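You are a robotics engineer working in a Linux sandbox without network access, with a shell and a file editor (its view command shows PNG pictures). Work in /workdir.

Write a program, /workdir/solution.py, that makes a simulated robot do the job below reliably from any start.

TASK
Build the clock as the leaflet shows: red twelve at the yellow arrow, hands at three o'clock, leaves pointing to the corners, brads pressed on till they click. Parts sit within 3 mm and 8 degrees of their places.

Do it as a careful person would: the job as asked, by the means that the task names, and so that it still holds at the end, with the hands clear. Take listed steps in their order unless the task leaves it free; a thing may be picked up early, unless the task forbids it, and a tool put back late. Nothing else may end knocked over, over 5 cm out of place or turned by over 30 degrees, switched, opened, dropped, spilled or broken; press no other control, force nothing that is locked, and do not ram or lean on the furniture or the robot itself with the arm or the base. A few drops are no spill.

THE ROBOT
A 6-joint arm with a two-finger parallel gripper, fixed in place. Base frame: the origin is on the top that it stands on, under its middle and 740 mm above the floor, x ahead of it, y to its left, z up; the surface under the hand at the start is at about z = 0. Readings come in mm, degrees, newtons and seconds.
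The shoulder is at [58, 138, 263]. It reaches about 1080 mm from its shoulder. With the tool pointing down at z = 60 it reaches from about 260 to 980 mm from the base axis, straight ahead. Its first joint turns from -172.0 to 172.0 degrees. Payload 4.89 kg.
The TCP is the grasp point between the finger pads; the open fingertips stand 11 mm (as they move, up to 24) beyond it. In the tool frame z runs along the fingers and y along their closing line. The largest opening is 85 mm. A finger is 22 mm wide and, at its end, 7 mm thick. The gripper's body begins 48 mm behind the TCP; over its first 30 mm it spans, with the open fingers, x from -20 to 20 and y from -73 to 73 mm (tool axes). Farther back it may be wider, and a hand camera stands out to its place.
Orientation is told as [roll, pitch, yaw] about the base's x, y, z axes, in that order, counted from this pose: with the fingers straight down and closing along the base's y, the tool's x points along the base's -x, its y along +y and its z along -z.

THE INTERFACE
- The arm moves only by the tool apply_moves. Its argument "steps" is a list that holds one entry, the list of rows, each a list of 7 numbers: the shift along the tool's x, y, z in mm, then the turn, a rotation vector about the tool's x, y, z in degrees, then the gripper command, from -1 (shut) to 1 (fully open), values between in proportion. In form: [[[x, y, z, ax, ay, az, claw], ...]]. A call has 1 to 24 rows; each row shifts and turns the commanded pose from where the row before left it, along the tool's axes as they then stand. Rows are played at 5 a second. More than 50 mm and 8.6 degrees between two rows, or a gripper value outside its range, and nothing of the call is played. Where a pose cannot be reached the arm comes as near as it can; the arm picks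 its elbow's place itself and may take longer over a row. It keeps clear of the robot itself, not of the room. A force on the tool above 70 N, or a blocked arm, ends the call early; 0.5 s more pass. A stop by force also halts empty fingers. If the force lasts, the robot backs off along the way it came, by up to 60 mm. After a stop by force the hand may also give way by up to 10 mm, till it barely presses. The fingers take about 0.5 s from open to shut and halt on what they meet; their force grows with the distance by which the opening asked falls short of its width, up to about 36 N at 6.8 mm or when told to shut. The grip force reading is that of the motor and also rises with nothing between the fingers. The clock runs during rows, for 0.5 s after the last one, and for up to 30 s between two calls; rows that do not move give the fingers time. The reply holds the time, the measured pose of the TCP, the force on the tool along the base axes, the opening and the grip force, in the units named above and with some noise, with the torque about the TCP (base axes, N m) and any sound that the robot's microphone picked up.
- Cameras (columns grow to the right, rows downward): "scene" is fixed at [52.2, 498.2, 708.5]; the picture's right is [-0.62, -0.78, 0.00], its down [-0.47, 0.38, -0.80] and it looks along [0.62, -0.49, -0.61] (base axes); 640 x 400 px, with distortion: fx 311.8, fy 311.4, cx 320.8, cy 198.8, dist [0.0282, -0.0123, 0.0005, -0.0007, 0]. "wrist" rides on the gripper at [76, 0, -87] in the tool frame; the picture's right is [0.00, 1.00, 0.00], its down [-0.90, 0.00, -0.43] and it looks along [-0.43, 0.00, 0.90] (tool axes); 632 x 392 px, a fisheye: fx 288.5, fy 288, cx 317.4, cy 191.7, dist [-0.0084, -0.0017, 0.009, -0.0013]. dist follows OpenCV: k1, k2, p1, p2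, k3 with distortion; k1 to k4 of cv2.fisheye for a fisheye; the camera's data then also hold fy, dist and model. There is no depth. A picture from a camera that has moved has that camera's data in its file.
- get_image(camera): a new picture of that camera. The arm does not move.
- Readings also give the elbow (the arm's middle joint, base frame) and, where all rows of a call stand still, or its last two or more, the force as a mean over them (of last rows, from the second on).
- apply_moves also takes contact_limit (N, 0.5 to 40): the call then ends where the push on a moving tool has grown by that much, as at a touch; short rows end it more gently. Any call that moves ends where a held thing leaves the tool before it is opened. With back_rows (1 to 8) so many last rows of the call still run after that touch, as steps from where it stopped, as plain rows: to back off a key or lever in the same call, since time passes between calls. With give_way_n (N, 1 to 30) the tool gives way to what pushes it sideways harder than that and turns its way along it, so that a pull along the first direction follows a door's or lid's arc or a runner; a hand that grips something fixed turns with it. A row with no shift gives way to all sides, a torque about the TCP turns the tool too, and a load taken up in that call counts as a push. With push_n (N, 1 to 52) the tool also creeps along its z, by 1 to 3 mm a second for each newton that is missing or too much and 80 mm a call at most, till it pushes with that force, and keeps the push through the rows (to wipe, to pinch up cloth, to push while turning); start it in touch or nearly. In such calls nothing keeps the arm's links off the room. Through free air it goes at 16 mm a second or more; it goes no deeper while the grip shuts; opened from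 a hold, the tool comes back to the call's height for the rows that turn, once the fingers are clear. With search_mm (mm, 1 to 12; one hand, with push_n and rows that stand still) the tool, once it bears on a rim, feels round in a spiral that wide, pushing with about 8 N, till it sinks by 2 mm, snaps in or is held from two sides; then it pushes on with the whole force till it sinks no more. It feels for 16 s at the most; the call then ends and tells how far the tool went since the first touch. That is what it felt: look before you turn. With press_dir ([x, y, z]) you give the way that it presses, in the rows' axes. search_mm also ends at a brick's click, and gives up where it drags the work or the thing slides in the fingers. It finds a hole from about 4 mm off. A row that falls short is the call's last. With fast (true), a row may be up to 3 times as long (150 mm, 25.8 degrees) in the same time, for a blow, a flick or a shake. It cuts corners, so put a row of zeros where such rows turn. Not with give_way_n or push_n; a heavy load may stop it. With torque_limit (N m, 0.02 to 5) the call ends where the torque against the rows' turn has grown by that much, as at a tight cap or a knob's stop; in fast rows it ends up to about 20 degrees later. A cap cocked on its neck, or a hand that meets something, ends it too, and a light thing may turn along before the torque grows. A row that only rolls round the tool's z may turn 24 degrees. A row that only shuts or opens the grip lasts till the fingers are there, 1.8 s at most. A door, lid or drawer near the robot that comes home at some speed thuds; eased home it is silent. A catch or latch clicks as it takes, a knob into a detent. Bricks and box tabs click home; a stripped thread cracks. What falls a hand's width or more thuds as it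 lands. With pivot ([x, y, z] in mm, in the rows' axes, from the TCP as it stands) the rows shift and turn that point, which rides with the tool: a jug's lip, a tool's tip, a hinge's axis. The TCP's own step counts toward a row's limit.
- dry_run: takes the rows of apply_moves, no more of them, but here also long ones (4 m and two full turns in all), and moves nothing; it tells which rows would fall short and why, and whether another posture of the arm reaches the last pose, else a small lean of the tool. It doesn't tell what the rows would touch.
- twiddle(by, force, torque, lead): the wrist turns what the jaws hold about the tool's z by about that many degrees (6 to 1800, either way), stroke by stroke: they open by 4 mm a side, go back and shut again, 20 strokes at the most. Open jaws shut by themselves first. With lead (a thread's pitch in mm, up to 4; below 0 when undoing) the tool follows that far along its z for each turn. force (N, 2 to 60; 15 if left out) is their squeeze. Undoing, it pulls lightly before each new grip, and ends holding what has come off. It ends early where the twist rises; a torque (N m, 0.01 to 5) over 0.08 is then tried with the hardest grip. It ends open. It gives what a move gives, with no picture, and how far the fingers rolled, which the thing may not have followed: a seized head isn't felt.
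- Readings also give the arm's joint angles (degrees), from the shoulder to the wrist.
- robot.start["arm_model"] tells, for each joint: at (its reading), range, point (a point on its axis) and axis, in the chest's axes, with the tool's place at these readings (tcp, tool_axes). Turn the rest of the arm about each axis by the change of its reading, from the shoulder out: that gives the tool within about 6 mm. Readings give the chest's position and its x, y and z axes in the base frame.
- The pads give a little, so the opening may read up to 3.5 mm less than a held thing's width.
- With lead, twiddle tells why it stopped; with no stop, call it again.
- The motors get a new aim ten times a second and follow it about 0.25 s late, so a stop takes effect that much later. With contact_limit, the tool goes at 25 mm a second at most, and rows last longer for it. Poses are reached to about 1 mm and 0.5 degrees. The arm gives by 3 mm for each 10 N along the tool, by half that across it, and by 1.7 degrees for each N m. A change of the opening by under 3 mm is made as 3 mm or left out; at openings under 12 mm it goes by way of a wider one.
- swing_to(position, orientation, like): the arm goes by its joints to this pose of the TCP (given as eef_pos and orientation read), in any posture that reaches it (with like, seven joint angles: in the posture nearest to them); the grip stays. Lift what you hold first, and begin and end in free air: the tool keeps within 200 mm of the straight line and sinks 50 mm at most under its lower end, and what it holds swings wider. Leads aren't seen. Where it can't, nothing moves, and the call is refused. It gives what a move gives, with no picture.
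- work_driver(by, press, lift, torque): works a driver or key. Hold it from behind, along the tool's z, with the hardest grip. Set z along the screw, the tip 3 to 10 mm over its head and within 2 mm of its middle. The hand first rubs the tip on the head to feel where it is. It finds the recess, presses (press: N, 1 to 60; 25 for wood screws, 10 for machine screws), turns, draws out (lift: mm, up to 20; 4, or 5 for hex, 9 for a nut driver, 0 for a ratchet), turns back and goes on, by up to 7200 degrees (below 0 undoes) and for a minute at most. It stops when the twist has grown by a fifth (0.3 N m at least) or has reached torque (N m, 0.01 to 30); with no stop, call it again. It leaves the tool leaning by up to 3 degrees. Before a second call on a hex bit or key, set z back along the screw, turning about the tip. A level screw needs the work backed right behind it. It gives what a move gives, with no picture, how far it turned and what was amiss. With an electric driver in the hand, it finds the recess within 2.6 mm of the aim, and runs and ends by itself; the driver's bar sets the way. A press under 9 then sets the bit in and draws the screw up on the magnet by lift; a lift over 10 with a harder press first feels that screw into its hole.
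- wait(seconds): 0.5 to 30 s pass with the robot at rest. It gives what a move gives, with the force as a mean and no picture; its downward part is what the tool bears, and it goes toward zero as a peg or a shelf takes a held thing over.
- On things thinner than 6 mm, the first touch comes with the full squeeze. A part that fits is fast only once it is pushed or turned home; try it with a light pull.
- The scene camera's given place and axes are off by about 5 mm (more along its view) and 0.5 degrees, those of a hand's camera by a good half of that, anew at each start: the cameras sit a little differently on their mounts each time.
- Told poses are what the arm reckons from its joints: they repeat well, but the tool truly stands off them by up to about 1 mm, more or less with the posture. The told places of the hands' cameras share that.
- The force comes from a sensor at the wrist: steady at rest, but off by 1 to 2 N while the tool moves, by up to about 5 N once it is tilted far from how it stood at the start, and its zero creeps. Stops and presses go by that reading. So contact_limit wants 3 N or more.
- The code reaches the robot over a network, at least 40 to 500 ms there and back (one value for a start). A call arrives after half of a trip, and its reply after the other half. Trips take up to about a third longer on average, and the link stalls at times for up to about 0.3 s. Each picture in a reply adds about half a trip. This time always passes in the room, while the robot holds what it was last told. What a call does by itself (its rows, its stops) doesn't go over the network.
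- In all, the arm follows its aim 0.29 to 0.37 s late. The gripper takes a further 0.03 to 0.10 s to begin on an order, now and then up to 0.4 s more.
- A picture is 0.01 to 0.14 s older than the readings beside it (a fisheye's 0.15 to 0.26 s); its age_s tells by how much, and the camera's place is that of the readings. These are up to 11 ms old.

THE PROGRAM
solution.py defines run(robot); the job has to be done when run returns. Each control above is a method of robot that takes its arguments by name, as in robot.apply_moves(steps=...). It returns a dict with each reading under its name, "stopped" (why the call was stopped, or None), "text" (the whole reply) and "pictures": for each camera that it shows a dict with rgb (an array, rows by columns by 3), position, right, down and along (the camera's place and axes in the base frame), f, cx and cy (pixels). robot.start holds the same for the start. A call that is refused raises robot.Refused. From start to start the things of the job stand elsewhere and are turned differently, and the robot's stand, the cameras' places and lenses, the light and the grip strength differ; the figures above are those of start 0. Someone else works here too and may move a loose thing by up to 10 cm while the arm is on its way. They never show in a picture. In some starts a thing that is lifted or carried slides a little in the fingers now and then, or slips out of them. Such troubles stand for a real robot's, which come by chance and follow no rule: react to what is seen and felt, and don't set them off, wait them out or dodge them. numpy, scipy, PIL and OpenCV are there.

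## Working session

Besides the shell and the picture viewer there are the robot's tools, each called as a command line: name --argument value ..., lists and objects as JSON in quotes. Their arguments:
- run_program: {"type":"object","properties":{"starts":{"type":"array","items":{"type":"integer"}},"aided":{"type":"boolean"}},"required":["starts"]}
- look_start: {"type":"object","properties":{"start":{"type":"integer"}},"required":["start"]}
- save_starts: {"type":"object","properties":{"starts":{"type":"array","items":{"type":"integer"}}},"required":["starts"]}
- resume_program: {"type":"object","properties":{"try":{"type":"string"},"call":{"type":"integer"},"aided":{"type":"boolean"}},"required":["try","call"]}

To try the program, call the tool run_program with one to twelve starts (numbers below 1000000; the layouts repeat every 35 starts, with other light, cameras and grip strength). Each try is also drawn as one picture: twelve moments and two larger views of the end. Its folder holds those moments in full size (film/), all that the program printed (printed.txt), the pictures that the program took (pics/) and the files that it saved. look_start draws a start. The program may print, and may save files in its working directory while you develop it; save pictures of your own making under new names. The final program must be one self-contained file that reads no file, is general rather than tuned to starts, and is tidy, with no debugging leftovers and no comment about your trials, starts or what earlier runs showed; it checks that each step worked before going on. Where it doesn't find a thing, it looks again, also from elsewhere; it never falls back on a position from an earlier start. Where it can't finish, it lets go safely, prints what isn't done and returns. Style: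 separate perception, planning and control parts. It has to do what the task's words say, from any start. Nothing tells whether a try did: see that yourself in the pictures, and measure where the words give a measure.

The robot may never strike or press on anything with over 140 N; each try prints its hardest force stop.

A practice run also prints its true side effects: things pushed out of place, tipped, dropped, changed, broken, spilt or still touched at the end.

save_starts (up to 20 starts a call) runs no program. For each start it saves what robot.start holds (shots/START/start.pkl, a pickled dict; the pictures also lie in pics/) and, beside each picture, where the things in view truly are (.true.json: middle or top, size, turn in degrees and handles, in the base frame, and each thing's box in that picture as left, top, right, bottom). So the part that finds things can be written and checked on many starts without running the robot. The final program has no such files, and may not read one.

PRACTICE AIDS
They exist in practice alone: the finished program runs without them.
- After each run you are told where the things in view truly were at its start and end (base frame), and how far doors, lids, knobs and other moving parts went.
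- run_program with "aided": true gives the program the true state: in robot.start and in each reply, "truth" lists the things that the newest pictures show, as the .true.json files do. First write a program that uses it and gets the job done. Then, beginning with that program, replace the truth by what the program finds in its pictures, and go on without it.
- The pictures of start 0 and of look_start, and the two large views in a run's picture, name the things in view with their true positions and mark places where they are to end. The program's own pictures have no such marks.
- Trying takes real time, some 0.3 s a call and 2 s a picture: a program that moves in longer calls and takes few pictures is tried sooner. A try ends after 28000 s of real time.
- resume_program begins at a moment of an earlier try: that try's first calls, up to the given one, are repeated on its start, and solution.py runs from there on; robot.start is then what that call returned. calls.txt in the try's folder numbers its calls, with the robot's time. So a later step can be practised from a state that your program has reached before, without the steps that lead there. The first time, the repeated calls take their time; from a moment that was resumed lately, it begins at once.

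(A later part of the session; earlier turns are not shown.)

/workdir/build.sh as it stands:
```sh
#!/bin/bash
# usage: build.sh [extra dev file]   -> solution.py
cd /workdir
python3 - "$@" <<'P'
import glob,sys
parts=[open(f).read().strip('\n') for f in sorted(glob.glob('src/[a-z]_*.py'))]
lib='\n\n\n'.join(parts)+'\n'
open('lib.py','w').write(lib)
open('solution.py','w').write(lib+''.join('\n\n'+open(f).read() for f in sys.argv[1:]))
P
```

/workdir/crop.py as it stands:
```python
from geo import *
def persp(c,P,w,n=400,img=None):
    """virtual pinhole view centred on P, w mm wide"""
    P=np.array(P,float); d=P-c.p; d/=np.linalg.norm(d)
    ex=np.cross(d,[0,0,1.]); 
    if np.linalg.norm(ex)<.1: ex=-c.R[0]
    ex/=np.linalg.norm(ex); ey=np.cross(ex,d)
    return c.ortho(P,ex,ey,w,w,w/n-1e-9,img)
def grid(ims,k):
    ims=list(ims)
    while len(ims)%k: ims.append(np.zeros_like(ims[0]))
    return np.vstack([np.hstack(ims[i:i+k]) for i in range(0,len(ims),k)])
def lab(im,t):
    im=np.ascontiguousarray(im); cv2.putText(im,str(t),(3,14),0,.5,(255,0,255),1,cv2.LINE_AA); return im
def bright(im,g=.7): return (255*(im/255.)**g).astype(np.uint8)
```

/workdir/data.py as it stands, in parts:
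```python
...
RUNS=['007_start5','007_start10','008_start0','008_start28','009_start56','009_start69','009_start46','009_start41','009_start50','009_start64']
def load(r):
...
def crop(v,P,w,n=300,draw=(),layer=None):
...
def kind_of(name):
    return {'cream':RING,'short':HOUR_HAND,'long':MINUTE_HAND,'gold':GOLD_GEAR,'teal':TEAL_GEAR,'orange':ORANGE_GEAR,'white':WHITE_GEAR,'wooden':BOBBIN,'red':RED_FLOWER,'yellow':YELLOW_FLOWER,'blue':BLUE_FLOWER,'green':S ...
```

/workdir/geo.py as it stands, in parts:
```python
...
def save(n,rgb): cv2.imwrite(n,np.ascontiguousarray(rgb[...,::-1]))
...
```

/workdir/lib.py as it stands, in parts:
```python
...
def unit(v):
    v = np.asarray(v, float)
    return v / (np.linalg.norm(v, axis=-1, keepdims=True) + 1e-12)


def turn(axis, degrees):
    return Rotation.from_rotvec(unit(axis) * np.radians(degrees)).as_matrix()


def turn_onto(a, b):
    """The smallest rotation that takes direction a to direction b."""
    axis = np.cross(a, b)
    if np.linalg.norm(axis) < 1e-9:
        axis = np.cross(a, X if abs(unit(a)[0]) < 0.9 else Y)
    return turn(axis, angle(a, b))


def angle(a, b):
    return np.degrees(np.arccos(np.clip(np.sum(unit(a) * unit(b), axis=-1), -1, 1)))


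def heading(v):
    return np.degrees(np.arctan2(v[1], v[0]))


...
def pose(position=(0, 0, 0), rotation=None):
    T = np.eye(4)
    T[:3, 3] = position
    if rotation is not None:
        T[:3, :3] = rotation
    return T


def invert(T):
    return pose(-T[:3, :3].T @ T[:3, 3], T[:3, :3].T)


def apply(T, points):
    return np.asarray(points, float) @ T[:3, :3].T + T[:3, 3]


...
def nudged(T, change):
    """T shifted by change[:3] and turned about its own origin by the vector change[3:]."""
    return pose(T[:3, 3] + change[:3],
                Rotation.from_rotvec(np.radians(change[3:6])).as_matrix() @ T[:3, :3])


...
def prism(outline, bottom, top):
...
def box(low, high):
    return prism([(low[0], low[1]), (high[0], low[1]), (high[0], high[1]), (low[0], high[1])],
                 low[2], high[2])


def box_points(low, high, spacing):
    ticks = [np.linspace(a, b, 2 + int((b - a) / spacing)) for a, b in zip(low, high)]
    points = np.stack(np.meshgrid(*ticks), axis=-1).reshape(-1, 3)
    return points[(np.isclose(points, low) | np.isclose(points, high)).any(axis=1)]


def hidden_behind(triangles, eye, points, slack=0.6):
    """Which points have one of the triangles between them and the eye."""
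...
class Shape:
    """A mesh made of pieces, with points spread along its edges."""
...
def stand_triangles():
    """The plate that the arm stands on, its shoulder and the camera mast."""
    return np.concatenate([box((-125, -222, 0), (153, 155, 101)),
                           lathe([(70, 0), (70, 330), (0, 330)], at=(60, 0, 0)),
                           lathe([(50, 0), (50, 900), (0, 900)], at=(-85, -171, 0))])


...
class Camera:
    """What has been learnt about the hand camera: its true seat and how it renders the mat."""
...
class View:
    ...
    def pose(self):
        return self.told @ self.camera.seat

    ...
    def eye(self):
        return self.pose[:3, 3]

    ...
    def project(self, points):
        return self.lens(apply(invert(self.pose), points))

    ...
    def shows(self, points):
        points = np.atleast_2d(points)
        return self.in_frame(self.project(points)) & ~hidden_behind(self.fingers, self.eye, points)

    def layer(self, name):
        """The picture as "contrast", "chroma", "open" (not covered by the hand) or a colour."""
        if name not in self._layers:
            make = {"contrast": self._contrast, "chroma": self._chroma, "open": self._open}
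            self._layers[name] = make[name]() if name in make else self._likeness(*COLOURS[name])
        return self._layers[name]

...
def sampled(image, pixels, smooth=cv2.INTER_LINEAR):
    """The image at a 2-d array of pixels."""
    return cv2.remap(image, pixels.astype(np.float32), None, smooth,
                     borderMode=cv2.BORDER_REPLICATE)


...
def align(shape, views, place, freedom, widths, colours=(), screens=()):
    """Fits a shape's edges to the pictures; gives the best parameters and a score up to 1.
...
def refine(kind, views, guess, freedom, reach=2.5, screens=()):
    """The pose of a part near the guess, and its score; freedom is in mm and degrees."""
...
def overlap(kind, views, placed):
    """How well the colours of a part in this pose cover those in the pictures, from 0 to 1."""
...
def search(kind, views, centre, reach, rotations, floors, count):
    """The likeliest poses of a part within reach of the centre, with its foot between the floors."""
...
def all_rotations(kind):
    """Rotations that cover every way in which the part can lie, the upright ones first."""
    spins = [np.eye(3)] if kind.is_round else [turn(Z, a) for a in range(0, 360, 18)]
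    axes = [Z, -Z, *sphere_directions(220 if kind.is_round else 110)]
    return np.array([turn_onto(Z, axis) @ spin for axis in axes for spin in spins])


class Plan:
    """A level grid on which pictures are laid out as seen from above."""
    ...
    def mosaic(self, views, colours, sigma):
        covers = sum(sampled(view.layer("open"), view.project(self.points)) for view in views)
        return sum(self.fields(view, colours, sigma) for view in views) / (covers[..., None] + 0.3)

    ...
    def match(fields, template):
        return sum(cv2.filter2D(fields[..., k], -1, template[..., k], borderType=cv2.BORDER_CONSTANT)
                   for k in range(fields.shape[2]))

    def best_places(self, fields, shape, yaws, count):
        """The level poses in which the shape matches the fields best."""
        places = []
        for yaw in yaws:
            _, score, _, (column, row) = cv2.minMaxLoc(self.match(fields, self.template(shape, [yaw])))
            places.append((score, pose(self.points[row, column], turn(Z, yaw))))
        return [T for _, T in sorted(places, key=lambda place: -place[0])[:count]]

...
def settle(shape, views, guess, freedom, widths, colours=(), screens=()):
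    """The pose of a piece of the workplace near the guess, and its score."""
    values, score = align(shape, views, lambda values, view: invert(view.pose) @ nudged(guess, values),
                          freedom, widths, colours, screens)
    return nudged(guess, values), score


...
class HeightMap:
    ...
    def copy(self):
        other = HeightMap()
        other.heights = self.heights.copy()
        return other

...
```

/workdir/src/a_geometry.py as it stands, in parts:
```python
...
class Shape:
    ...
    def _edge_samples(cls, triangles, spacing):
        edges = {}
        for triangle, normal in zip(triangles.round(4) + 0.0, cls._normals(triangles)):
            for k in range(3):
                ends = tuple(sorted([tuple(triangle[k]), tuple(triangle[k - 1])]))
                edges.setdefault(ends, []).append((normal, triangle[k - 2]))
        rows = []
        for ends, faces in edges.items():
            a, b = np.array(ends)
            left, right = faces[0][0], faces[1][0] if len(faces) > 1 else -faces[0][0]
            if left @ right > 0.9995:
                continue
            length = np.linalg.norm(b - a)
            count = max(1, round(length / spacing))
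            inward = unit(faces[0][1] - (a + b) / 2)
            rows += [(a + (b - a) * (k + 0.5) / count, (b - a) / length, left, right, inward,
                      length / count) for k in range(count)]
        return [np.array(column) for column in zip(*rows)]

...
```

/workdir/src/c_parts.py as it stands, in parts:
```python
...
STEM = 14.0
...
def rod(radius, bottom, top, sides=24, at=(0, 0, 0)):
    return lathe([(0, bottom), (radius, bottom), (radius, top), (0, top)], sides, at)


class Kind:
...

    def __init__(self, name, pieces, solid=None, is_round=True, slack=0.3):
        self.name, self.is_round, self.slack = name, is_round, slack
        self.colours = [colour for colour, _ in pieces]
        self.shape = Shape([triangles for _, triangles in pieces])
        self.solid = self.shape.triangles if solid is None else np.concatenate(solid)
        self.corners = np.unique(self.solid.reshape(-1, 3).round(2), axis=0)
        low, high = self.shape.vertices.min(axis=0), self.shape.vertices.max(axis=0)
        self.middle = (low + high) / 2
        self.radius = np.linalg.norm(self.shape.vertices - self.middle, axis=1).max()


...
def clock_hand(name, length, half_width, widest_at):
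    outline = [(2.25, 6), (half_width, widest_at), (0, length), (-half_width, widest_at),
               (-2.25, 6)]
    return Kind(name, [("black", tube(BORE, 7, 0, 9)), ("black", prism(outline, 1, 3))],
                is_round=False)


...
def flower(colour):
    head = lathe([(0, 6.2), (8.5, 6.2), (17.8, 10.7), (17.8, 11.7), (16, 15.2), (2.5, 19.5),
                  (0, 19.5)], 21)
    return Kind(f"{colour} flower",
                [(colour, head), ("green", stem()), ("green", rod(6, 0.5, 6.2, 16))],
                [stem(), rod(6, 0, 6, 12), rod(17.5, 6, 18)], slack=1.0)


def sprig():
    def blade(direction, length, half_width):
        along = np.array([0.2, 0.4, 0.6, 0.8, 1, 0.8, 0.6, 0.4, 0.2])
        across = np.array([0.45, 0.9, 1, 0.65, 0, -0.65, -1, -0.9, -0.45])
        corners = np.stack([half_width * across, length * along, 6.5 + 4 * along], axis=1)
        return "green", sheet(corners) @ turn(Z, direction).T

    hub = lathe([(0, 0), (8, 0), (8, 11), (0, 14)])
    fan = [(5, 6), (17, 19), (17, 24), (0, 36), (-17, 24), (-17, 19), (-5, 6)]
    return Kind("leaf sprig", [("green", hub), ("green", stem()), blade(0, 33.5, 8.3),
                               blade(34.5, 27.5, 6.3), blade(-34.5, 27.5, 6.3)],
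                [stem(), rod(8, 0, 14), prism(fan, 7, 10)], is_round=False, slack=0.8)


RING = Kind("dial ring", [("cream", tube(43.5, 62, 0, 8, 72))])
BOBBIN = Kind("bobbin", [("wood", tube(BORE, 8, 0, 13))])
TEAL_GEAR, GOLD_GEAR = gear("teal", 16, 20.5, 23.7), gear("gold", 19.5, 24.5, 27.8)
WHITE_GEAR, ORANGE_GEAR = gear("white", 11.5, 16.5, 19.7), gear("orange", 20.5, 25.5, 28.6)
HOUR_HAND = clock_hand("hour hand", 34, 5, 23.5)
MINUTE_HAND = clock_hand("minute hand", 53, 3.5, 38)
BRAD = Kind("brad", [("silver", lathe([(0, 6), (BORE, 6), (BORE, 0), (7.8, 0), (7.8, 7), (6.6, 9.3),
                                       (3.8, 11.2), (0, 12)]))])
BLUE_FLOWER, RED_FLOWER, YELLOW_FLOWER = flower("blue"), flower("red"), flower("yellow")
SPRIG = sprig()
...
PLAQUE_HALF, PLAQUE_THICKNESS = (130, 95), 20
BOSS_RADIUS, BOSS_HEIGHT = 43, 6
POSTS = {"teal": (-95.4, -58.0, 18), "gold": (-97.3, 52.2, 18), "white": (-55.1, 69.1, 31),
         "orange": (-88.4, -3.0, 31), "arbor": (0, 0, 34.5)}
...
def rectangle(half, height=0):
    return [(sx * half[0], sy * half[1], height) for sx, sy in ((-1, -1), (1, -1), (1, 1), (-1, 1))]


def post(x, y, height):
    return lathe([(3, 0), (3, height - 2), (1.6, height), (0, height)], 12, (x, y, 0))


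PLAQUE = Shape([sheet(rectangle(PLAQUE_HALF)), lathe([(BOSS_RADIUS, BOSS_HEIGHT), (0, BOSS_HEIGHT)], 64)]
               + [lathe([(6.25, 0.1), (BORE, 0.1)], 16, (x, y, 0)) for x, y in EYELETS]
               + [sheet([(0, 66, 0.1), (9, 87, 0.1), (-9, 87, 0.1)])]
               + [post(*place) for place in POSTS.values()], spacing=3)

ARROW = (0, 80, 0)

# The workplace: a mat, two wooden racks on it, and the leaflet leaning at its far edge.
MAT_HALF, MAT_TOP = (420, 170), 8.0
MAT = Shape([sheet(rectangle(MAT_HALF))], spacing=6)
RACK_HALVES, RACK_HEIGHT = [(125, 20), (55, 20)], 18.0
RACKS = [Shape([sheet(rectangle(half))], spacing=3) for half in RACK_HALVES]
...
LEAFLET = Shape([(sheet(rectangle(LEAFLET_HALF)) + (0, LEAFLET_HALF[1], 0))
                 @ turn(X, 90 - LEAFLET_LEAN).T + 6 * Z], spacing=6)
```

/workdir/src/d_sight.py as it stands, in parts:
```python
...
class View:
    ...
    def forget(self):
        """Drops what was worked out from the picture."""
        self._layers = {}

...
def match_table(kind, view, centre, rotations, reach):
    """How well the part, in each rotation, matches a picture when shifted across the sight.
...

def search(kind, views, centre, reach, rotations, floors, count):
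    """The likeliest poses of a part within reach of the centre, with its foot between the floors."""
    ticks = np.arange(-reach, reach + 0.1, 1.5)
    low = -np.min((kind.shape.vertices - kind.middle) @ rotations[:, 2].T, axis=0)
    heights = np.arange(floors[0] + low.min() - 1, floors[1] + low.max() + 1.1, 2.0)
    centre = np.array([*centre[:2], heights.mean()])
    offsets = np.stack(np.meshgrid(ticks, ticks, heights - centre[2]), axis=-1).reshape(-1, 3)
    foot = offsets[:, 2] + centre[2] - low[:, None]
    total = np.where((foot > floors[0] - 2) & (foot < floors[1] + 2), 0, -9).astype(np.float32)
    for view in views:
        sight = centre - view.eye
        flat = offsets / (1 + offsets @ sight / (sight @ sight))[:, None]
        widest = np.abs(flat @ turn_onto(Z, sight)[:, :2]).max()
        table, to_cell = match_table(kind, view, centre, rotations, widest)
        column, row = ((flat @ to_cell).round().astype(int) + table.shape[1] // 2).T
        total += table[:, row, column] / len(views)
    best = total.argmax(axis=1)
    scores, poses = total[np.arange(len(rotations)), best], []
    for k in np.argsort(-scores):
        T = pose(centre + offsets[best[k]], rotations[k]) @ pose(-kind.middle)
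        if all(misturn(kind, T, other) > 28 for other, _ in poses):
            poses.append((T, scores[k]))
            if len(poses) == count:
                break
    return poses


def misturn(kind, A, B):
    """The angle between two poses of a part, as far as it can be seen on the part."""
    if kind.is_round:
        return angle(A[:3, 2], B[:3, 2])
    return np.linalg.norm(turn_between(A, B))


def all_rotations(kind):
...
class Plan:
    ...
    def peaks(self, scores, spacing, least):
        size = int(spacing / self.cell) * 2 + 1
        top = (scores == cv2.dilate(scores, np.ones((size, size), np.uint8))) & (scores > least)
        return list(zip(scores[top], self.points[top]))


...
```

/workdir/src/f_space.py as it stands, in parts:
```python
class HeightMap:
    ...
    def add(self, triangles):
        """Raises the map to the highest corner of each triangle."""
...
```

```bash
cd /workdir && mv src/e_kinematics.py src/g_kinematics.py && mv src/f_space.py src/h_space.py && mv src/g_arm.py src/k_arm.py && cat > src/e_scene.py <<'E'
class Part:
    """A part that has been found; seat is the place on the plaque that it has taken, if any."""

    def __init__(self, kind, placed, quality):
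        self.kind, self.pose, self.quality, self.seat = kind, placed, quality, None

    @property
    def middle(self):
        return apply(self.pose, self.kind.middle)

    @property
    def tilt(self):
        return angle(self.pose[:3, 2], Z)

    @property
    def solid(self):
        return apply(self.pose, self.kind.solid)

    def covers(self, point, margin):
        """Whether the part's outline from above, widened by the margin, holds the point."""
        outline = cv2.convexHull(apply(self.pose, self.kind.corners)[:, :2].astype(np.float32))
        inside = cv2.pointPolygonTest(outline, tuple(map(float, point[:2])), True)
        return inside > -margin and (self.kind is not RING or inside < 18.5 + margin)


class Scene:
    """Where everything stands, as far as the pictures have shown."""

    BORDER = np.array([125, 125])

    def __init__(self):
        self.camera = Camera()
        self.plaque = self.mat = self.leaflet = None
        self.racks, self.parts = [], []

    def furniture(self):
        """Triangles of all that is neither a part nor flat."""
        pieces = [stand_triangles()]
        if self.plaque is not None:
            pieces += [apply(self.plaque, piece) for piece in PLAQUE_SOLID]
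        if self.leaflet is not None:
            pieces.append(apply(self.leaflet, LEAFLET.triangles))
        pieces += [apply(T, rack_solid(half)) for T, half in zip(self.racks, RACK_HALVES)]
        return np.concatenate(pieces)

    def screens(self, point, but=None, within=75):
        """Triangles of what may hide things near the point."""
        return [self.furniture()] + [
            part.solid for part in self.parts if part is not but
            and np.linalg.norm(part.middle - point) < within + part.kind.radius]

    def floor_at(self, points):
        """The height of the table, mat, rack or plaque under each point."""
        points = np.atleast_2d(points)
        floor = np.zeros(len(points))
        for T, half in [(self.mat, MAT_HALF), *zip(self.racks, RACK_HALVES), (self.plaque, PLAQUE_HALF)]:
            floor[(np.abs(apply(invert(T), points)[:, :2]) < half).all(axis=1)] = T[2, 3]
        return floor

    def floors_round(self, point, reach):
        floors = self.floor_at(point + box_points((-reach, -reach, 0), (reach, reach, 0), reach / 3))
        return floors.min(), floors.max()

    def on_workplace(self, points):
        return (np.abs(apply(invert(self.mat), points)[:, :2]) < MAT_HALF + self.BORDER).all(axis=1)

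    def move_plaque(self, placed):
        for part in self.parts:
            if part.seat is not None:
                part.pose = placed @ invert(self.plaque) @ part.pose
        self.plaque = placed

    # ---- the workplace ---------------------------------------------------------------

    def find_plaque(self, views):
        """Looks for the plaque all over the table."""
        plan = Plan((450, 0), 600, 2.5, MAT_TOP + PLAQUE_THICKNESS)
        guesses = plan.best_places(plan.mosaic(views, [], 1.5), PLAQUE, range(0, 360, 4), 4)
        fits = [settle(PLAQUE, views, guess @ pose(rotation=turn(Z, half_turn)),
                       [9, 9, 5, 0, 0, 3], (8, 5, 3, 2))
                for guess in guesses for half_turn in (0, 180)]
        fits = [(T, score) for T, score in fits if score > 0.35 and arrow_shows(views, T)]
        if fits:
            self.move_plaque(max(fits, key=lambda fit: fit[1])[0])
        return bool(fits)

    def find_mat(self, views):
        """Takes the mat's colour from round the plaque, then finds the mat and the leaflet."""
        margin = box_points((-170, -130, -PLAQUE_THICKNESS), (170, 130, -PLAQUE_THICKNESS), 8)
        margin = apply(self.plaque, margin[(np.abs(margin[:, :2]) > (150, 115)).any(axis=1)])
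        chroma = np.concatenate([sampled(view.layer("chroma"), view.project(margin)[None])[0][
            view.shows(margin), :2] for view in views])
        crowd = (np.linalg.norm(chroma[:, None] - chroma[::4], axis=2) < 0.03).sum(axis=0)
        near = np.linalg.norm(chroma - chroma[::4][crowd.argmax()], axis=1) < 0.04
        self.camera.mat_chroma = np.median(chroma[near], axis=0)
        plan = Plan(self.plaque[:2, 3], 620, 4, MAT_TOP)
        guess = plan.best_places(plan.mosaic(views, ["mat"], 1.5), MAT, range(0, 180, 2), 1)[0]
        if guess[:3, 1] @ guess[:3, 3] < 0:
            guess = guess @ pose(rotation=turn(Z, 180))
        self.mat, score = settle(MAT, views, guess, [9, 9, 0, 0, 0, 3], (10, 6, 4, 2), ["mat"],
                                 [self.furniture()])
        fits = [settle(LEAFLET, views, self.mat @ pose((x, MAT_HALF[1] + 10, -MAT_TOP)),
                       [15, 15, 0, 0, 0, 2], (15, 10, 6, 3), ["white"], [self.furniture()])
                for x in range(-200, 201, 40)]
        self.leaflet, leaflet_score = max(fits, key=lambda fit: fit[1])
        return score > 0.2 and leaflet_score > 0.2

    def calibrate(self, views):
        """Fits the plaque's pose and the camera's seat on the hand together."""
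        def place(values, view):
            return invert(view.told @ nudged(np.eye(4), values[6:])) @ nudged(self.plaque, values)

        values, score = align(PLAQUE, views, place, [8, 8, 8, 0.05, 0.05, 2, 4, 4, 4, 0.5, 0.5, 0.5],
                              (7, 5, 4, 2.5, 1.5, 1, 0.5, 0.3, 0.3))
        self.camera.seat, self.plaque = nudged(np.eye(4), values[6:]), nudged(self.plaque, values)
        return score > 0.4

    def find_racks(self, views):
        """Refines the mat and the leaflet in closer pictures, and finds the racks on the mat."""
        self.racks, screens = [], [self.furniture()]
        self.mat = settle(MAT, views, self.mat, [9, 9, 0, 0, 0, 1], (6, 4, 2, 1, 0.5), ["mat"],
                          screens)[0]
        self.leaflet = settle(LEAFLET, views, self.leaflet, [8, 8, 0, 0, 0, 1], (6, 4, 2, 1),
                              ["white"], [stand_triangles()])[0]
        plan = Plan(self.mat[:2, 3], 460, 2, MAT_TOP + RACK_HEIGHT)
        fields = plan.mosaic(views, ["wood"], 1.5) * np.float32((0.3, 0.3, 1, 1))
        taken = [(self.plaque, PLAQUE_HALF)]
        fields *= (np.abs(apply(invert(self.mat), plan.points)[..., :2]) < MAT_HALF).all(axis=2)[..., None]
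        for shape, half in zip(RACKS, RACK_HALVES):
            for T, size in taken:
                fields[(np.abs(apply(invert(T), plan.points)[..., :2]) < np.add(size, 10)).all(axis=2)] = 0
            guess = plan.best_places(fields, shape, range(0, 180, 3), 1)[0]
            self.racks.append(settle(shape, views, guess, [9, 9, 0, 0, 0, 3], (4, 2, 1, 0.5),
                                     ["wood"], screens)[0])
            taken.append((self.racks[-1], half))

    # ---- the parts -------------------------------------------------------------------

    def hints(self, kind, views, height):
        """Places where the pictures suggest such a part, the most striking first."""
        found, template, furniture = [], None, self.furniture()
        colour, edge_weight = kind.colours[0], 1.0 if kind in (BOBBIN, BRAD) else 0.15
        for view in views:
            ahead = view.pose[:3, :3] @ (0, -0.25, 1)
            reach = min(view.eye[2] - height, 300)
            plan = Plan(view.eye + unit(ahead) * reach, reach, 1.25, height)
            if template is None:
                middle = np.zeros(3) if colour == "black" else kind.middle
                template = plan.template(kind.shape, range(0, 360, 10), middle)
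                template[..., :2] *= edge_weight
            peaks = plan.peaks(plan.match(plan.fields(view, [colour], 1.3), template), 10, 0.04)
            if peaks:
                points = np.array([point for _, point in peaks])
                good = (self.on_workplace(points) & (angle(points - view.eye, -Z) < 50)
                        & ~hidden_behind(furniture, view.eye, points + 16 * Z))
                found += [peak for peak, keep in zip(peaks, good) if keep]
        places = []
        for _, point in sorted(found, key=lambda peak: -peak[0]):
            if all(np.linalg.norm(point - other) > max(12, 0.7 * kind.radius) for other in places):
                places.append(point)
        return places

    def fit(self, kind, views, centre, reach, but=None):
        """The part that best explains the pictures within reach of the centre, or None."""
        screens = self.screens(centre, but)
        views = [view for view in views if view.shows(centre)[0]
                 and not hidden_behind(screens[0], view.eye, centre[None] + 6 * Z)[0]]
        if not views:
            return None
        views = sorted(views, key=lambda view: np.linalg.norm(view.eye - centre))[:3]
        floors = self.floors_round(centre, kind.radius + reach / 2)
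        rotations = all_rotations(kind)
        guesses = (search(kind, views, centre, reach, rotations, floors, 4)
                   + search(kind, views, centre, reach, rotations[angle(rotations[:, :, 2], Z) < 1],
                            (floors[0] - STEM * (kind.corners[:, 2].min() < -1), floors[1]), 2))
        fits = [self.judge(kind, views, refine(kind, views, guess, [3, 3, 3, 12, 12, 12], 2.5, screens),
                           screens) for guess, _ in guesses]
        return max(fits, key=lambda part: part.quality + 0.06 * (part.tilt < 1))

    def judge(self, kind, views, fit, screens):
        """Makes a part of a fit, level and on its floor if that explains the pictures as well."""
        placed, score = fit
        if angle(placed[:3, 2], Z) < 14:
            middle = apply(placed, kind.middle)
            level = pose(middle, turn_onto(placed[:3, 2], Z) @ placed[:3, :3]) @ pose(-kind.middle)
            level, level_score = refine(kind, views, level, [2, 2, 2, 0, 0, 0 if kind.is_round else 8],
                                        1.0, screens)
            low, high = self.floors_round(middle, 0.7 * kind.radius)
            if level_score > score * (0.8 if low == high else 0.96):
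                placed, score = level, level_score
        return Part(kind, placed, score + overlap(kind, views, placed))

    def find_parts(self, kind, wanted, views, height=14):
        """Adds up to so many parts of a kind to those that are known."""
        def known(point):
            return any(part.covers(point, 2) and part.middle[2] > point[2] - 12 for part in self.parts)

        hints = [hint for hint in self.hints(kind, views, height) if not known(hint)]
        fits = [self.fit(kind, views, hint, max(8, 0.6 * min(kind.radius, 25)))
                for hint in hints[:wanted + (14 if kind in (BOBBIN, BRAD) else 3)]]
        fits = sorted([fit for fit in fits if fit is not None], key=lambda fit: -fit.quality)
        self.log = fits
        for part in fits:
            if wanted and part.quality > 0.5 and not known(part.middle):
                self.parts.append(part)
                wanted -= 1


def arrow_shows(views, plaque):
    """Whether there is something yellow where the plaque in this pose has its arrow."""
    arrow = apply(plaque, [ARROW])
    return any(sampled(view.layer("chroma"), view.project(arrow)[None])[0, 0, 1] > 0.5
               for view in views if view.shows(arrow)[0])
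E
cat >> src/c_parts.py <<'E'


def rack_solid(half):
    return box((-half[0], -half[1], -RACK_HEIGHT), (*half, 0))
E
python3 - <<'E'
p='/workdir/src/c_parts.py'; s=open(p).read()
s=s.replace("ARROW = (0, 80, 0)\n","""PLAQUE_SOLID = [prism([corner[:2] for corner in rectangle(PLAQUE_HALF)], -PLAQUE_THICKNESS, 0),
                rod(BOSS_RADIUS, 0, BOSS_HEIGHT, 48)] + [post(*place) for place in POSTS.values()]
ARROW = (0, 80, 0)
""").replace("spacing=3)\n\nPLAQUE_SOLID","spacing=3)\nPLAQUE_SOLID")
open(p,'w').write(s)
E
cat > t.py <<'E'
from data import *
import sys
KINDS=[(RING,1),(ORANGE_GEAR,1),(GOLD_GEAR,1),(TEAL_GEAR,1),(BLUE_FLOWER,1),(RED_FLOWER,2),(YELLOW_FLOWER,1),(SPRIG,2),(WHITE_GEAR,1),(MINUTE_HAND,1),(HOUR_HAND,1),(BOBBIN,2),(BRAD,5)]
for r in [RUNS[int(a)] for a in sys.argv[1:]]:
    V,M,T,P=load(r); t0=time.time(); S=Scene(); cam=V['cal'][0].camera; S.camera=cam; seat=cam.seat; ch=cam.mat_chroma
    cam.seat=np.eye(4); ov=V.get('over',V['survey'])
    print(r,S.find_plaque(ov),S.find_mat(ov),cam.mat_chroma-ch,S.calibrate(V['cal']),(cam.seat-seat)[:3,3]); S.find_racks(V['survey']+V['cal'])
    m=invert(S.mat); print('  racks',[(m@k)[:2,3] for k in S.racks],'leaflet',(m@S.leaflet)[:3,3],round(heading((m@S.leaflet)[:3,0]),1),'%.0f s'%(time.time()-t0))
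    for k,n in KINDS:
        S.find_parts(k,n,V['survey']); tr=[t for t in T if kind_of(t['name']) is k]
        def tag(p):
            return ('%.2f'%p.quality)+('+' if p in S.parts else '')+''.join('*%d(%d/%d)'%(np.linalg.norm(p.middle-t['centre']),p.tilt,t['tilt']) for t in tr if np.linalg.norm((p.middle-t['centre'])[:2])<20)+('(%d)'%p.tilt if k is BRAD and p in S.parts else '')
        print('  ',k.name[:6],' '.join(tag(p) for p in S.log[:n+2]),end=' |')
    print('%.0f s'%(time.time()-t0)); pickle.dump((S.plaque,S.mat,S.leaflet,S.racks,[(p.kind.name,p.pose,p.quality) for p in S.parts]),open(f'runs/{r}/scene.pkl','wb'))
E
./build.sh; export OMP_NUM_THREADS=1 OPENBLAS_NUM_THREADS=1; (python3 t.py 0 2 4 > v/o1.txt 2>&1 &  python3 t.py 1 5 6 > v/o2.txt 2>&1; wait); cat v/o1.txt v/o2.txt
```

```text
007_start5 True True [-0. -0.] True [ 0.06  0.01 -0.06]
  racks [array([265.12, 120.2 ]), array([350.1 , -10.05])] leaflet [ 16.33 174.98  -8.  ] -0.2 10 s
   dial r 1.39+*0(0/0) 0.25 |   orange 1.00+*1(0/0) 0.14 |   gold g 1.01+*2(0/0) 0.06 |   teal g 1.18+*1(0/0) 0.04 |   blue f 1.17+*2(0/0) 0.93*7(42/0) |   red fl 1.28+*0(178/180) 0.96+*9(43/0) |   yellow 1.27+*1(0/0) 1.27*1(0/0) 1.26*1(0/0) |   leaf s 1.00+*8(83/90) |   white  1.09+*1(0/0) 0.20 |   minute  |   hour h  |   bobbin 1.36+*0(0/0) |   brad 1.11+(39) 1.05+(52) 1.05+(73) 0.14 0.13 0.06 |37 s
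008_start0 True True [-0.    0.01] True [-0.02 -0.03 -0.03]
  racks [array([265.57, 119.87]), array([350.92, -10.28])] leaflet [ -0.03 173.2   -8.  ] -0.0 13 s
   dial r 1.26+*0(0/0) 0.15 |   orange 0.88+*1(0/9) 0.12 |   gold g 1.03+*1(0/0) 0.07 0.06 |   teal g 1.23+*1(0/0) 0.06 |   blue f 1.07+*0(52/55) 0.71*19(125/55) 0.11 |   red fl 1.41+*2(0/0) 1.41*2(0/0) |   yellow 1.12+*1(0/0) 0.30*18(64/0) |   leaf s 0.94+*2(90/90) |   white  1.20+*0(0/0) 0.21 0.17 |   minute 0.69+ |   hour h  |   bobbin 1.40+*0(0/0) 1.13+*0(0/0) |   brad 1.04+(29) 1.01+(96) 1.00+(19) 0.12 0.11 0.10 |47 s
009_start56 True True [-0.01 -0.  ] True [ 0.01 -0.02 -0.03]
  racks [array([264.93, 120.11]), array([349.61, -10.06])] leaflet [-13.84 173.85  -8.  ] 0.0 10 s
   dial r 1.18+*1(0/0) 0.22 0.12 |   orange 0.97+*1(0/0) |   gold g 1.00+*2(0/0) 0.06 |   teal g 1.12+*1(0/0) 0.05 |   blue f  |   red fl 1.21+*17(0/180) 0.97+*13(56/0) |   yellow 1.28+*1(0/0) 1.27*1(0/0) 0.36 |   leaf s 1.32+*0(0/0) 0.91+*2(96/85) 0.18 |   white  1.21+*0(14/15) 0.20 0.07 |   minute 0.15 |   hour h 0.20 |   bobbin 1.29+*0(0/0) 0.77+*1(0/0) 0.07 0.07 |   brad 0.97+(41) 0.89+(50) 0.85+(61) 0.84+(51) 0.84+(0) 0.34 0.15 |56 s
007_start10 True True [0.   0.01] True [ 0.01  0.   -0.04]
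  racks [array([265.33, 120.05]), array([350.3 ,  -9.99])] leaflet [  0.32 173.3   -8.  ] 0.0 10 s
   dial r 1.19+*0(0/0) 0.32 0.13 |   orange 0.96+*1(10/13) 0.09 0.09 |   gold g 1.00+*1(0/0) 0.16 0.06 |   teal g 1.15+*1(0/0) 0.06 0.06 |   blue f 1.30+*1(0/0) 1.29*1(0/0) 1.29*1(0/0) |   red fl 1.37+*1(0/0) 0.93+*0(63/65) 0.59*19(112/65) 0.40 |   yellow 1.13+*1(178/180) |   leaf s 1.28+*0(0/0) 0.94+*2(87/90) |   white  1.11+*0(0/0) 0.47 0.20 |   minute 0.47 |   hour h  |   bobbin 1.32+*0(0/0) 0.77+*1(0/0) 0.08 0.06 |   brad 1.15+(0) 1.13+(41) 1.13+(0) 0.99+(0) 0.11 0.10 |52 s
009_start69 True True [-0.    0.01] True [ 0.03 -0.01 -0.03]
  racks [array([265.5 , 119.94]), array([350.64, -10.25])] leaflet [ -0.32 173.25  -8.  ] 0.0 10 s
   dial r 1.25+*2(0/0) 0.24 0.22 |   orange 1.02+*1(0/0) 0.08 |   gold g 0.98+*1(0/0) 0.05 0.05 |   teal g 1.10+*1(0/2) 0.05 |   blue f  |   red fl 1.43+*2(0/0) 0.99+*2(71/66) 0.98*2(71/66) |   yellow  |   leaf s 1.28+ 0.95+ |   white  0.99+*1(16/14) 0.18 0.15 |   minute 0.21 |   hour h  |   bobbin 1.24+*1(0/0) 1.20+*1(0/0) 0.06 |   brad 1.20+(31) 1.12+(16) 1.09+(15) 1.08+(23) 0.10 0.09 |49 s
009_start46 True True [-0.    0.01] True [ 0.06 -0.02 -0.04]
  racks [array([264.94, 120.13]), array([349.62, -10.2 ])] leaflet [  0.21 173.11  -8.  ] 0.0 10 s
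   dial r 1.41+*1(0/0) 0.20 0.16 |   orange 1.00+*1(0/0) 0.10 |   gold g 1.00+*1(0/0) 0.11 0.06 |   teal g 1.11+*2(0/0) 0.07 0.05 |   blue f  |   red fl 1.43+*1(0/0) 1.39*1(0/0) 1.09*7(40/0) 1.04+*1(53/55) |   yellow 0.87+*1(52/55) 0.13 |   leaf s 1.30+*2(0/0) 1.28+*1(0/0) |   white  1.11+*1(16/14) 0.21 0.14 |   minute  |   hour h  |   bobbin 1.40+*1(0/0) 1.30+*1(0/0) 0.36 0.06 |   brad 1.02+(0) 0.99+(0) 0.98 0.97+(0) 0.59+(0) 0.12 0.11 |52 s
```

```bash
cd /workdir && python3 - <<'E'
p='/workdir/src/e_scene.py'; s=open(p).read()
a=s.index('    def hints('); b=s.index('def arrow_shows')
s=s[:a]+'''    def hints(self, kinds, views):
        """For each kind, places where the pictures suggest such a part, the most striking first."""
        found, templates, furniture = {kind: [] for kind in kinds}, {}, self.furniture()
        colours = sorted({kind.colours[0] for kind in kinds})
        for view in views:
            reach = min(view.eye[2] - 14, 300)
            plan = Plan(view.eye + reach * view.pose[:3, :3] @ unit((0, -0.25, 1)), reach, 1.25, 14)
            fields = plan.fields(view, colours, 1.3)
            view.forget()
            for kind in kinds:
                if kind not in templates:
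                    templates[kind] = hint_template(plan, kind)
                first = 2 + 2 * colours.index(kind.colours[0])
                scores, points = plan.peaks(
                    plan.match(fields[..., [0, 1, first, first + 1]], templates[kind]), 10, 0.04)
                if len(points):
                    points = self.landing(view.eye, points)
                    good = (self.on_workplace(points) & (angle(points - view.eye, -Z) < 50)
                            & ~hidden_behind(furniture, view.eye, points + 3 * Z))
                    found[kind] += zip(scores[good], points[good])
        places = {kind: [] for kind in kinds}
        for kind in kinds:
            for _, point in sorted(found[kind], key=lambda peak: -peak[0]):
                if all(np.linalg.norm(point - other) > 12 for other in places[kind]):
                    places[kind].append(point)
        return places

    def landing(self, eye, points):
        """Where the lines of sight through the points first come a part's height above a floor."""
        result = points.copy()
        for floor in (0, MAT_TOP, MAT_TOP + RACK_HEIGHT, self.plaque[2, 3]):
            there = eye + (points - eye) * ((floor + 9 - eye[2]) / (points[:, 2:] - eye[2]))
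            landed = self.floor_at(there) > floor - 1
            result[landed] = there[landed]
        return result

    def fit(self, kind, views, centre, reach, but=None):
        """The part that best explains the pictures within reach of the centre, or None."""
        screens = self.screens(centre, but)
        views = [view for view in views if view.shows(centre)[0]
                 and not hidden_behind(screens[0], view.eye, centre[None] + 4 * Z)[0]]
        if not views:
            return None
        views = sorted(views, key=lambda view: np.linalg.norm(view.eye - centre))[:3]
        low, high = self.floors_round(centre, kind.radius + reach / 2)
        floors = (min(low, high - STEM) if high > MAT_TOP + 1 else low), high
        rotations = all_rotations(kind)
        tilts = angle(rotations[:, :, 2], Z)
        parts = [self.judge(kind, views, guess, screens)
                 for group, count in ((tilts < 1, 2), (tilts > 179, 1), (tilts < 181, 4))
                 for guess in search(kind, views, centre, reach, rotations[group], floors, count)]
        return max(parts, key=lambda part: part.quality)

    def judge(self, kind, views, guess, screens):
        """The part near the guess: level if that fits as well, and rated by pictures and footing."""
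        placed, score = refine(kind, views, guess, [3, 3, 3, 12, 12, 12], 2.5, screens)
        middle, tilt = apply(placed, kind.middle), angle(placed[:3, 2], Z)
        if tilt < 14 or angle(guess[:3, 2], Z) < 1:
            level = pose(middle, turn_onto(placed[:3, 2], Z) @ placed[:3, :3]) @ pose(-kind.middle)
            level, level_score = refine(kind, views, level, [2, 2, 2, 0, 0, 0 if kind.is_round else 8],
                                        1.6, screens)
            low, high = self.floors_round(middle, 0.7 * kind.radius)
            if level_score > score * (0.8 if low == high else 0.96):
                placed, score = level, level_score + 0.06
        corners = apply(placed, kind.corners)
        floors = self.floor_at(corners)
        in_hole = (kind.corners[:, 2] < -1) & (floors > MAT_TOP + 1)
        gap = np.min((corners[:, 2] - floors)[~in_hole])
        doubt = np.clip(0.03 * (abs(gap) - 3), 0, 0.25)
        return Part(kind, placed, score + overlap(kind, views, placed) - doubt)

    def find_parts(self, wanted, views):
        """Adds parts to those that are known; wanted tells how many of each kind, at most."""
        def known(point):
            return any(part.covers(point, 2) and part.middle[2] > point[2] - 14 for part in self.parts)

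        self.log = {}
        for kind, hints in self.hints(list(wanted), views).items():
            self.log[kind] = []
            fits, tries = [], wanted[kind] + (16 if kind in (BOBBIN, BRAD) else 5)
            for hint in hints:
                if tries and not known(hint) and not any(
                        fit.quality > SURE and fit.covers(hint, 0) for fit in fits):
                    tries -= 1
                    fit = self.fit(kind, views, hint, kind.middle[1] + 9 if kind.middle[1] > 1 else 11)
                    fits += [fit] if fit else []
                if sum(fit.quality > SURE for fit in fits) >= wanted[kind] + (kind is BRAD):
                    break
            count = len(self.parts) + wanted[kind]
            for part in sorted(fits, key=lambda fit: -fit.quality):
                self.log[kind].append(part)
                if len(self.parts) < count and part.quality > LIKELY and not known(part.middle):
                    self.parts.append(part)
        for view in views:
            view.forget()


def hint_template(plan, kind):
    """A part from above, turned every way; only parts of dull colours are sought by their edges."""
    if kind.is_round:
        template = plan.template(kind.shape, range(0, 360, 10), kind.middle)
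    else:
        template = plan.template(Shape([rod(12 if kind is SPRIG else 7, 0, 1)]), range(0, 360, 10))
    template[..., :2] *= 1.0 if kind in (BOBBIN, BRAD) else 0.15
    return template


'''+s[b:]
s=s.replace('class Part:','''SURE, LIKELY = 0.85, 0.55    # the quality of a fit


class Part:''')
open(p,'w').write(s)
p='/workdir/src/d_sight.py'; s=open(p).read()
s=s.replace("return list(zip(scores[top], self.points[top]))","return scores[top], self.points[top]")
s=s.replace('''        if all(misturn(kind, T, other) > 28 for other, _ in poses):
            poses.append((T, scores[k]))''','''        if all(misturn(kind, T, other) > 28 for other in poses):
            poses.append(T)''')
open(p,'w').write(s)
s=open('/workdir/t.py').read()
s=s.replace("    for k,n in KINDS:\n        S.find_parts(k,n,V['survey']); tr","    S.find_parts(dict(KINDS),V['survey'])\n    for k,n in KINDS:\n        tr").replace("S.log[:n+2]","S.log[k][:n+1]")
open('/workdir/t.py','w').write(s); open('/workdir/t_survey.py','w').write(s)
E
./build.sh; export OMP_NUM_THREADS=1 OPENBLAS_NUM_THREADS=1; (python3 t.py 0 2 4 > v/o1.txt 2>&1 &  python3 t.py 1 5 6 > v/o2.txt 2>&1; wait); cat v/o1.txt v/o2.txt | grep -v racks
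```

```text
007_start5 True True [-0. -0.] True [ 0.06  0.01 -0.06]
   dial r 1.45+*0(0/0) |   orange 1.06+*1(0/0) |   gold g 1.07+*2(0/0) |   teal g 1.24+*1(0/0) |   blue f 1.39+*1(0/0) |   red fl 1.42+*2(0/0) 1.28+*0(178/180) |   yellow 1.33+*1(0/0) |   leaf s 0.15 0.13 0.12 |   white  1.15+*1(0/0) |   minute 0.39 0.35 |   hour h 0.45 0.26 |   bobbin 1.41+*0(0/0) 0.95+ -0.02 |   brad 1.12+(55) 1.11+(38) 1.05+(39) 1.05+(30) 1.05 1.04+(52) |151 s
008_start0 True True [-0.    0.01] True [-0.02 -0.03 -0.03]
   dial r 1.32+*0(0/0) |   orange 0.94+*1(0/9) |   gold g 1.09+*0(0/0) |   teal g 1.29+*1(0/0) |   blue f 1.07+*0(52/55) |   red fl 1.47+*2(0/0) 1.46*2(0/0) |   yellow 1.18+*1(0/0) |   leaf s 0.15 0.14 0.12 |   white  1.26+*0(0/0) 0.21 |   minute 0.68+ 0.29 |   hour h 0.51 0.36 |   bobbin 1.45+*0(0/0) 1.19+*0(0/0) |   brad 1.04+(0) 1.04+(31) 1.03+(25) 0.97+(33) 0.97+(28) 0.17 |132 s
009_start56 True True [-0.01 -0.  ] True [ 0.01 -0.02 -0.03]
   dial r 1.24+*1(0/0) |   orange 1.02+*1(0/0) |   gold g 1.06+*2(0/0) |   teal g 1.19+*1(0/0) |   blue f 1.33+*2(0/0) |   red fl 1.49+*2(0/0) 1.24+*1(179/180) |   yellow 1.34+*2(0/0) |   leaf s 0.17 0.15 0.14 |   white  1.21+*0(14/15) 0.22 |   minute 0.35 0.33 |   hour h 0.31 0.22 |   bobbin 1.37+*0(0/0) 0.83+*1(0/0) 0.82 |   brad 0.97+(26) 0.90+(0) 0.89+(22) 0.82+(36) 0.82+(0) 0.21 |133 sbash:  2869 Killed                     python3 t.py 1 5 6 > v/o2.txt 2>&1
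```

```bash
cd /workdir && python3 - <<'E'
p='/workdir/src/a_geometry.py'; s=open(p).read()
s=s.replace("            inward = unit(faces[0][1] - (a + b) / 2)\n","            inward = unit(-left - right if left @ right > -0.999 else faces[0][1] - (a + b) / 2)\n")
open(p,'w').write(s)
p='/workdir/src/d_sight.py'; s=open(p).read()
a=s.index('def search('); b=s.index('def misturn')
s=s[:a]+'''def search(kind, views, centre, reach, rotations, floors, count):
    """The likeliest poses of a part within reach of the centre, with its foot between the floors."""
    ticks = np.arange(-reach, reach + 0.1, 1.5)
    depths = -np.min((kind.corners - kind.middle) @ rotations[:, 2].T, axis=0)
    heights = np.arange(floors[0] + depths.min() - 1, floors[1] + depths.max() + 1.1, 2.0)
    centre = np.array([*centre[:2], heights.mean()])
    level = np.stack(np.meshgrid(ticks, ticks, [0]), axis=-1).reshape(-1, 3)
    offsets = level + (heights - centre[2])[:, None, None] * Z
    lookups = []
    for view in views:
        sight = centre - view.eye
        flat = offsets / (1 + offsets @ sight / (sight @ sight))[..., None]
        widest = np.abs(flat @ turn_onto(Z, sight)[:, :2]).max()
        table, to_cell = match_table(kind, view, centre, rotations, widest)
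        cells = (flat @ to_cell).round().astype(int) + table.shape[1] // 2
        lookups.append((table.reshape(len(table), -1), cells @ (1, table.shape[1])))
    scores, places = np.full(len(rotations), -9.0), np.zeros((len(rotations), 3))
    for k, height in enumerate(heights):
        total = sum(table[:, cells[k]] for table, cells in lookups)
        foot = height - depths
        better = (foot > floors[0] - 2) & (foot < floors[1] + 2) & (total.max(axis=1) > scores)
        scores[better] = total.max(axis=1)[better]
        places[better] = centre + offsets[k, total.argmax(axis=1)[better]]
    poses = []
    for k in np.argsort(-scores):
        T = pose(places[k], rotations[k]) @ pose(-kind.middle)
        if all(misturn(kind, T, other) > 28 for other in poses):
            poses.append(T)
            if len(poses) == count:
                break
    return poses


'''+s[b:]
s=s.replace("kind.middle[1]","kind.middle[1]")
open(p,'w').write(s)
p='/workdir/src/e_scene.py'; s=open(p).read()
s=s.replace("kind.middle[1] + 9 if kind.middle[1] > 1 else 11","11")
s=s.replace('''        template = plan.template(Shape([rod(12 if kind is SPRIG else 7, 0, 1)]), range(0, 360, 10))''','''        template = plan.template(Shape([rod(12 if kind is SPRIG else 7, 0, 1)]), range(0, 360, 10))''')
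open(p,'w').write(s)
# hands are centred on their hubs, which is what the hints find
p='/workdir/src/c_parts.py'; s=open(p).read()
s=s.replace("        self.middle = (low + high) / 2\n","        self.middle = (low + high) / 2 if middle is None else np.array(middle, float)\n")
s=s.replace("solid=None, is_round=True, slack=0.3):","solid=None, middle=None, is_round=True, slack=0.3):")
s=s.replace('''                is_round=False)''','''                middle=(0, 0, 4.5), is_round=False)''').replace("prism(fan, 7, 10)], is_round","prism(fan, 7, 10)], (0, 9, 4), is_round")
s=s.replace("rod(17.5, 6, 18)], slack","rod(17.5, 6, 18)], (0, 0, 8), slack")
open(p,'w').write(s)
E
cat > t.py <<'E'
from data import *
def scene(r):
    V,M,T,P=load(r); S=Scene(); S.camera=V['cal'][0].camera
    S.plaque,S.mat,S.leaflet,S.racks,pp=pickle.load(open(f'runs/{r}/scene.pkl','rb')); return V,M,T,S,pp
ims=[]
for r in ['007_start5','009_start56']:
    V,M,T,S,pp=scene(r); t0=time.time()
    H=S.hints([SPRIG,HOUR_HAND,MINUTE_HAND],V['survey']); print(time.time()-t0)
    for k in H:
        print(k.name,[t['centre'] for t in T if kind_of(t['name']) is k],[h.round() for h in H[k][:4]])
        for h in H[k][:2]:
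            t0=time.time(); p=S.fit(k,V['survey'],h,11); vs=sorted([v for v in V['survey'] if v.shows(h)[0]],key=lambda v:np.linalg.norm(v.eye-h))[:3]
            print('  ',round(p.quality,2),round(overlap(k,vs,p.pose),2),round(p.tilt),p.middle,round(time.time()-t0,1))
            if k is not SPRIG: ims+=[crop(vs[0],h,120,200,[(k,p.pose)]),crop(vs[0],h,120,200,layer=['black'])]
save('v/a.png',grid(ims,8))
E
./build.sh; python3 t.py
```

```text
1.5797479152679443
leaf sprig [[173.0, -193.0, 26.0], [212.0, -294.0, 22.0]] [array([ 176., -198.,   35.]), array([ 202., -288.,   17.]), array([ 182., -184.,   35.]), array([ 386., -347.,    9.])]
   1.25 0.7 0 [ 177.38 -189.66   30.46] 2.2
   0.98 0.57 91 [ 206.09 -293.51   20.98] 2.2
hour hand [[565.0, 218.0, 13.0]] [array([615., 268.,  17.]), array([556., 209.,  17.]), array([607.,  78.,  17.]), array([437., -91.,  17.])]
   0.97 0.6 65 [616.24 268.85  12.77] 1.7
   1.22 0.56 0 [555.61 209.14  12.73] 1.5
minute hand [[631.0, 285.0, 12.0]] [array([615., 268.,  17.]), array([556., 209.,  17.]), array([607.,  78.,  17.]), array([437., -91.,  17.])]
   1.16 0.51 0 [615.65 269.24  12.95] 1.9
   0.56 0.16 0 [555.63 209.19  13.27] 2.2
2.0798707008361816
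leaf sprig [[128.0, -237.0, 26.0], [134.0, -334.0, 16.0]] [array([ 131., -242.,   35.]), array([ 137., -230.,   35.]), array([ 143., -322.,   17.]), array([ 358., -387.,    9.])]
   1.37 0.73 0 [ 131.33 -233.96   29.46] 1.5
   1.37 0.73 0 [ 131.36 -233.93   29.58] 1.6
hour hand [[519.0, 174.0, 13.0]] [array([570., 227.,  17.]), array([508., 167.,  17.]), array([535.,  10.,  17.]), array([430., 161.,  17.])]
   0.89 0.55 96 [569.67 224.85  12.46] 1.8
   1.09 0.5 0 [509.19 164.71  11.39] 1.7
minute hand [[586.0, 240.0, 12.0]] [array([570., 227.,  17.]), array([508., 167.,  17.]), array([535.,  10.,  17.]), array([430., 161.,  17.])]
   0.88 0.4 0 [569.08 225.1   12.09] 2.1
   0.53 0.18 0 [509.21 164.67  11.7 ] 2.5
```

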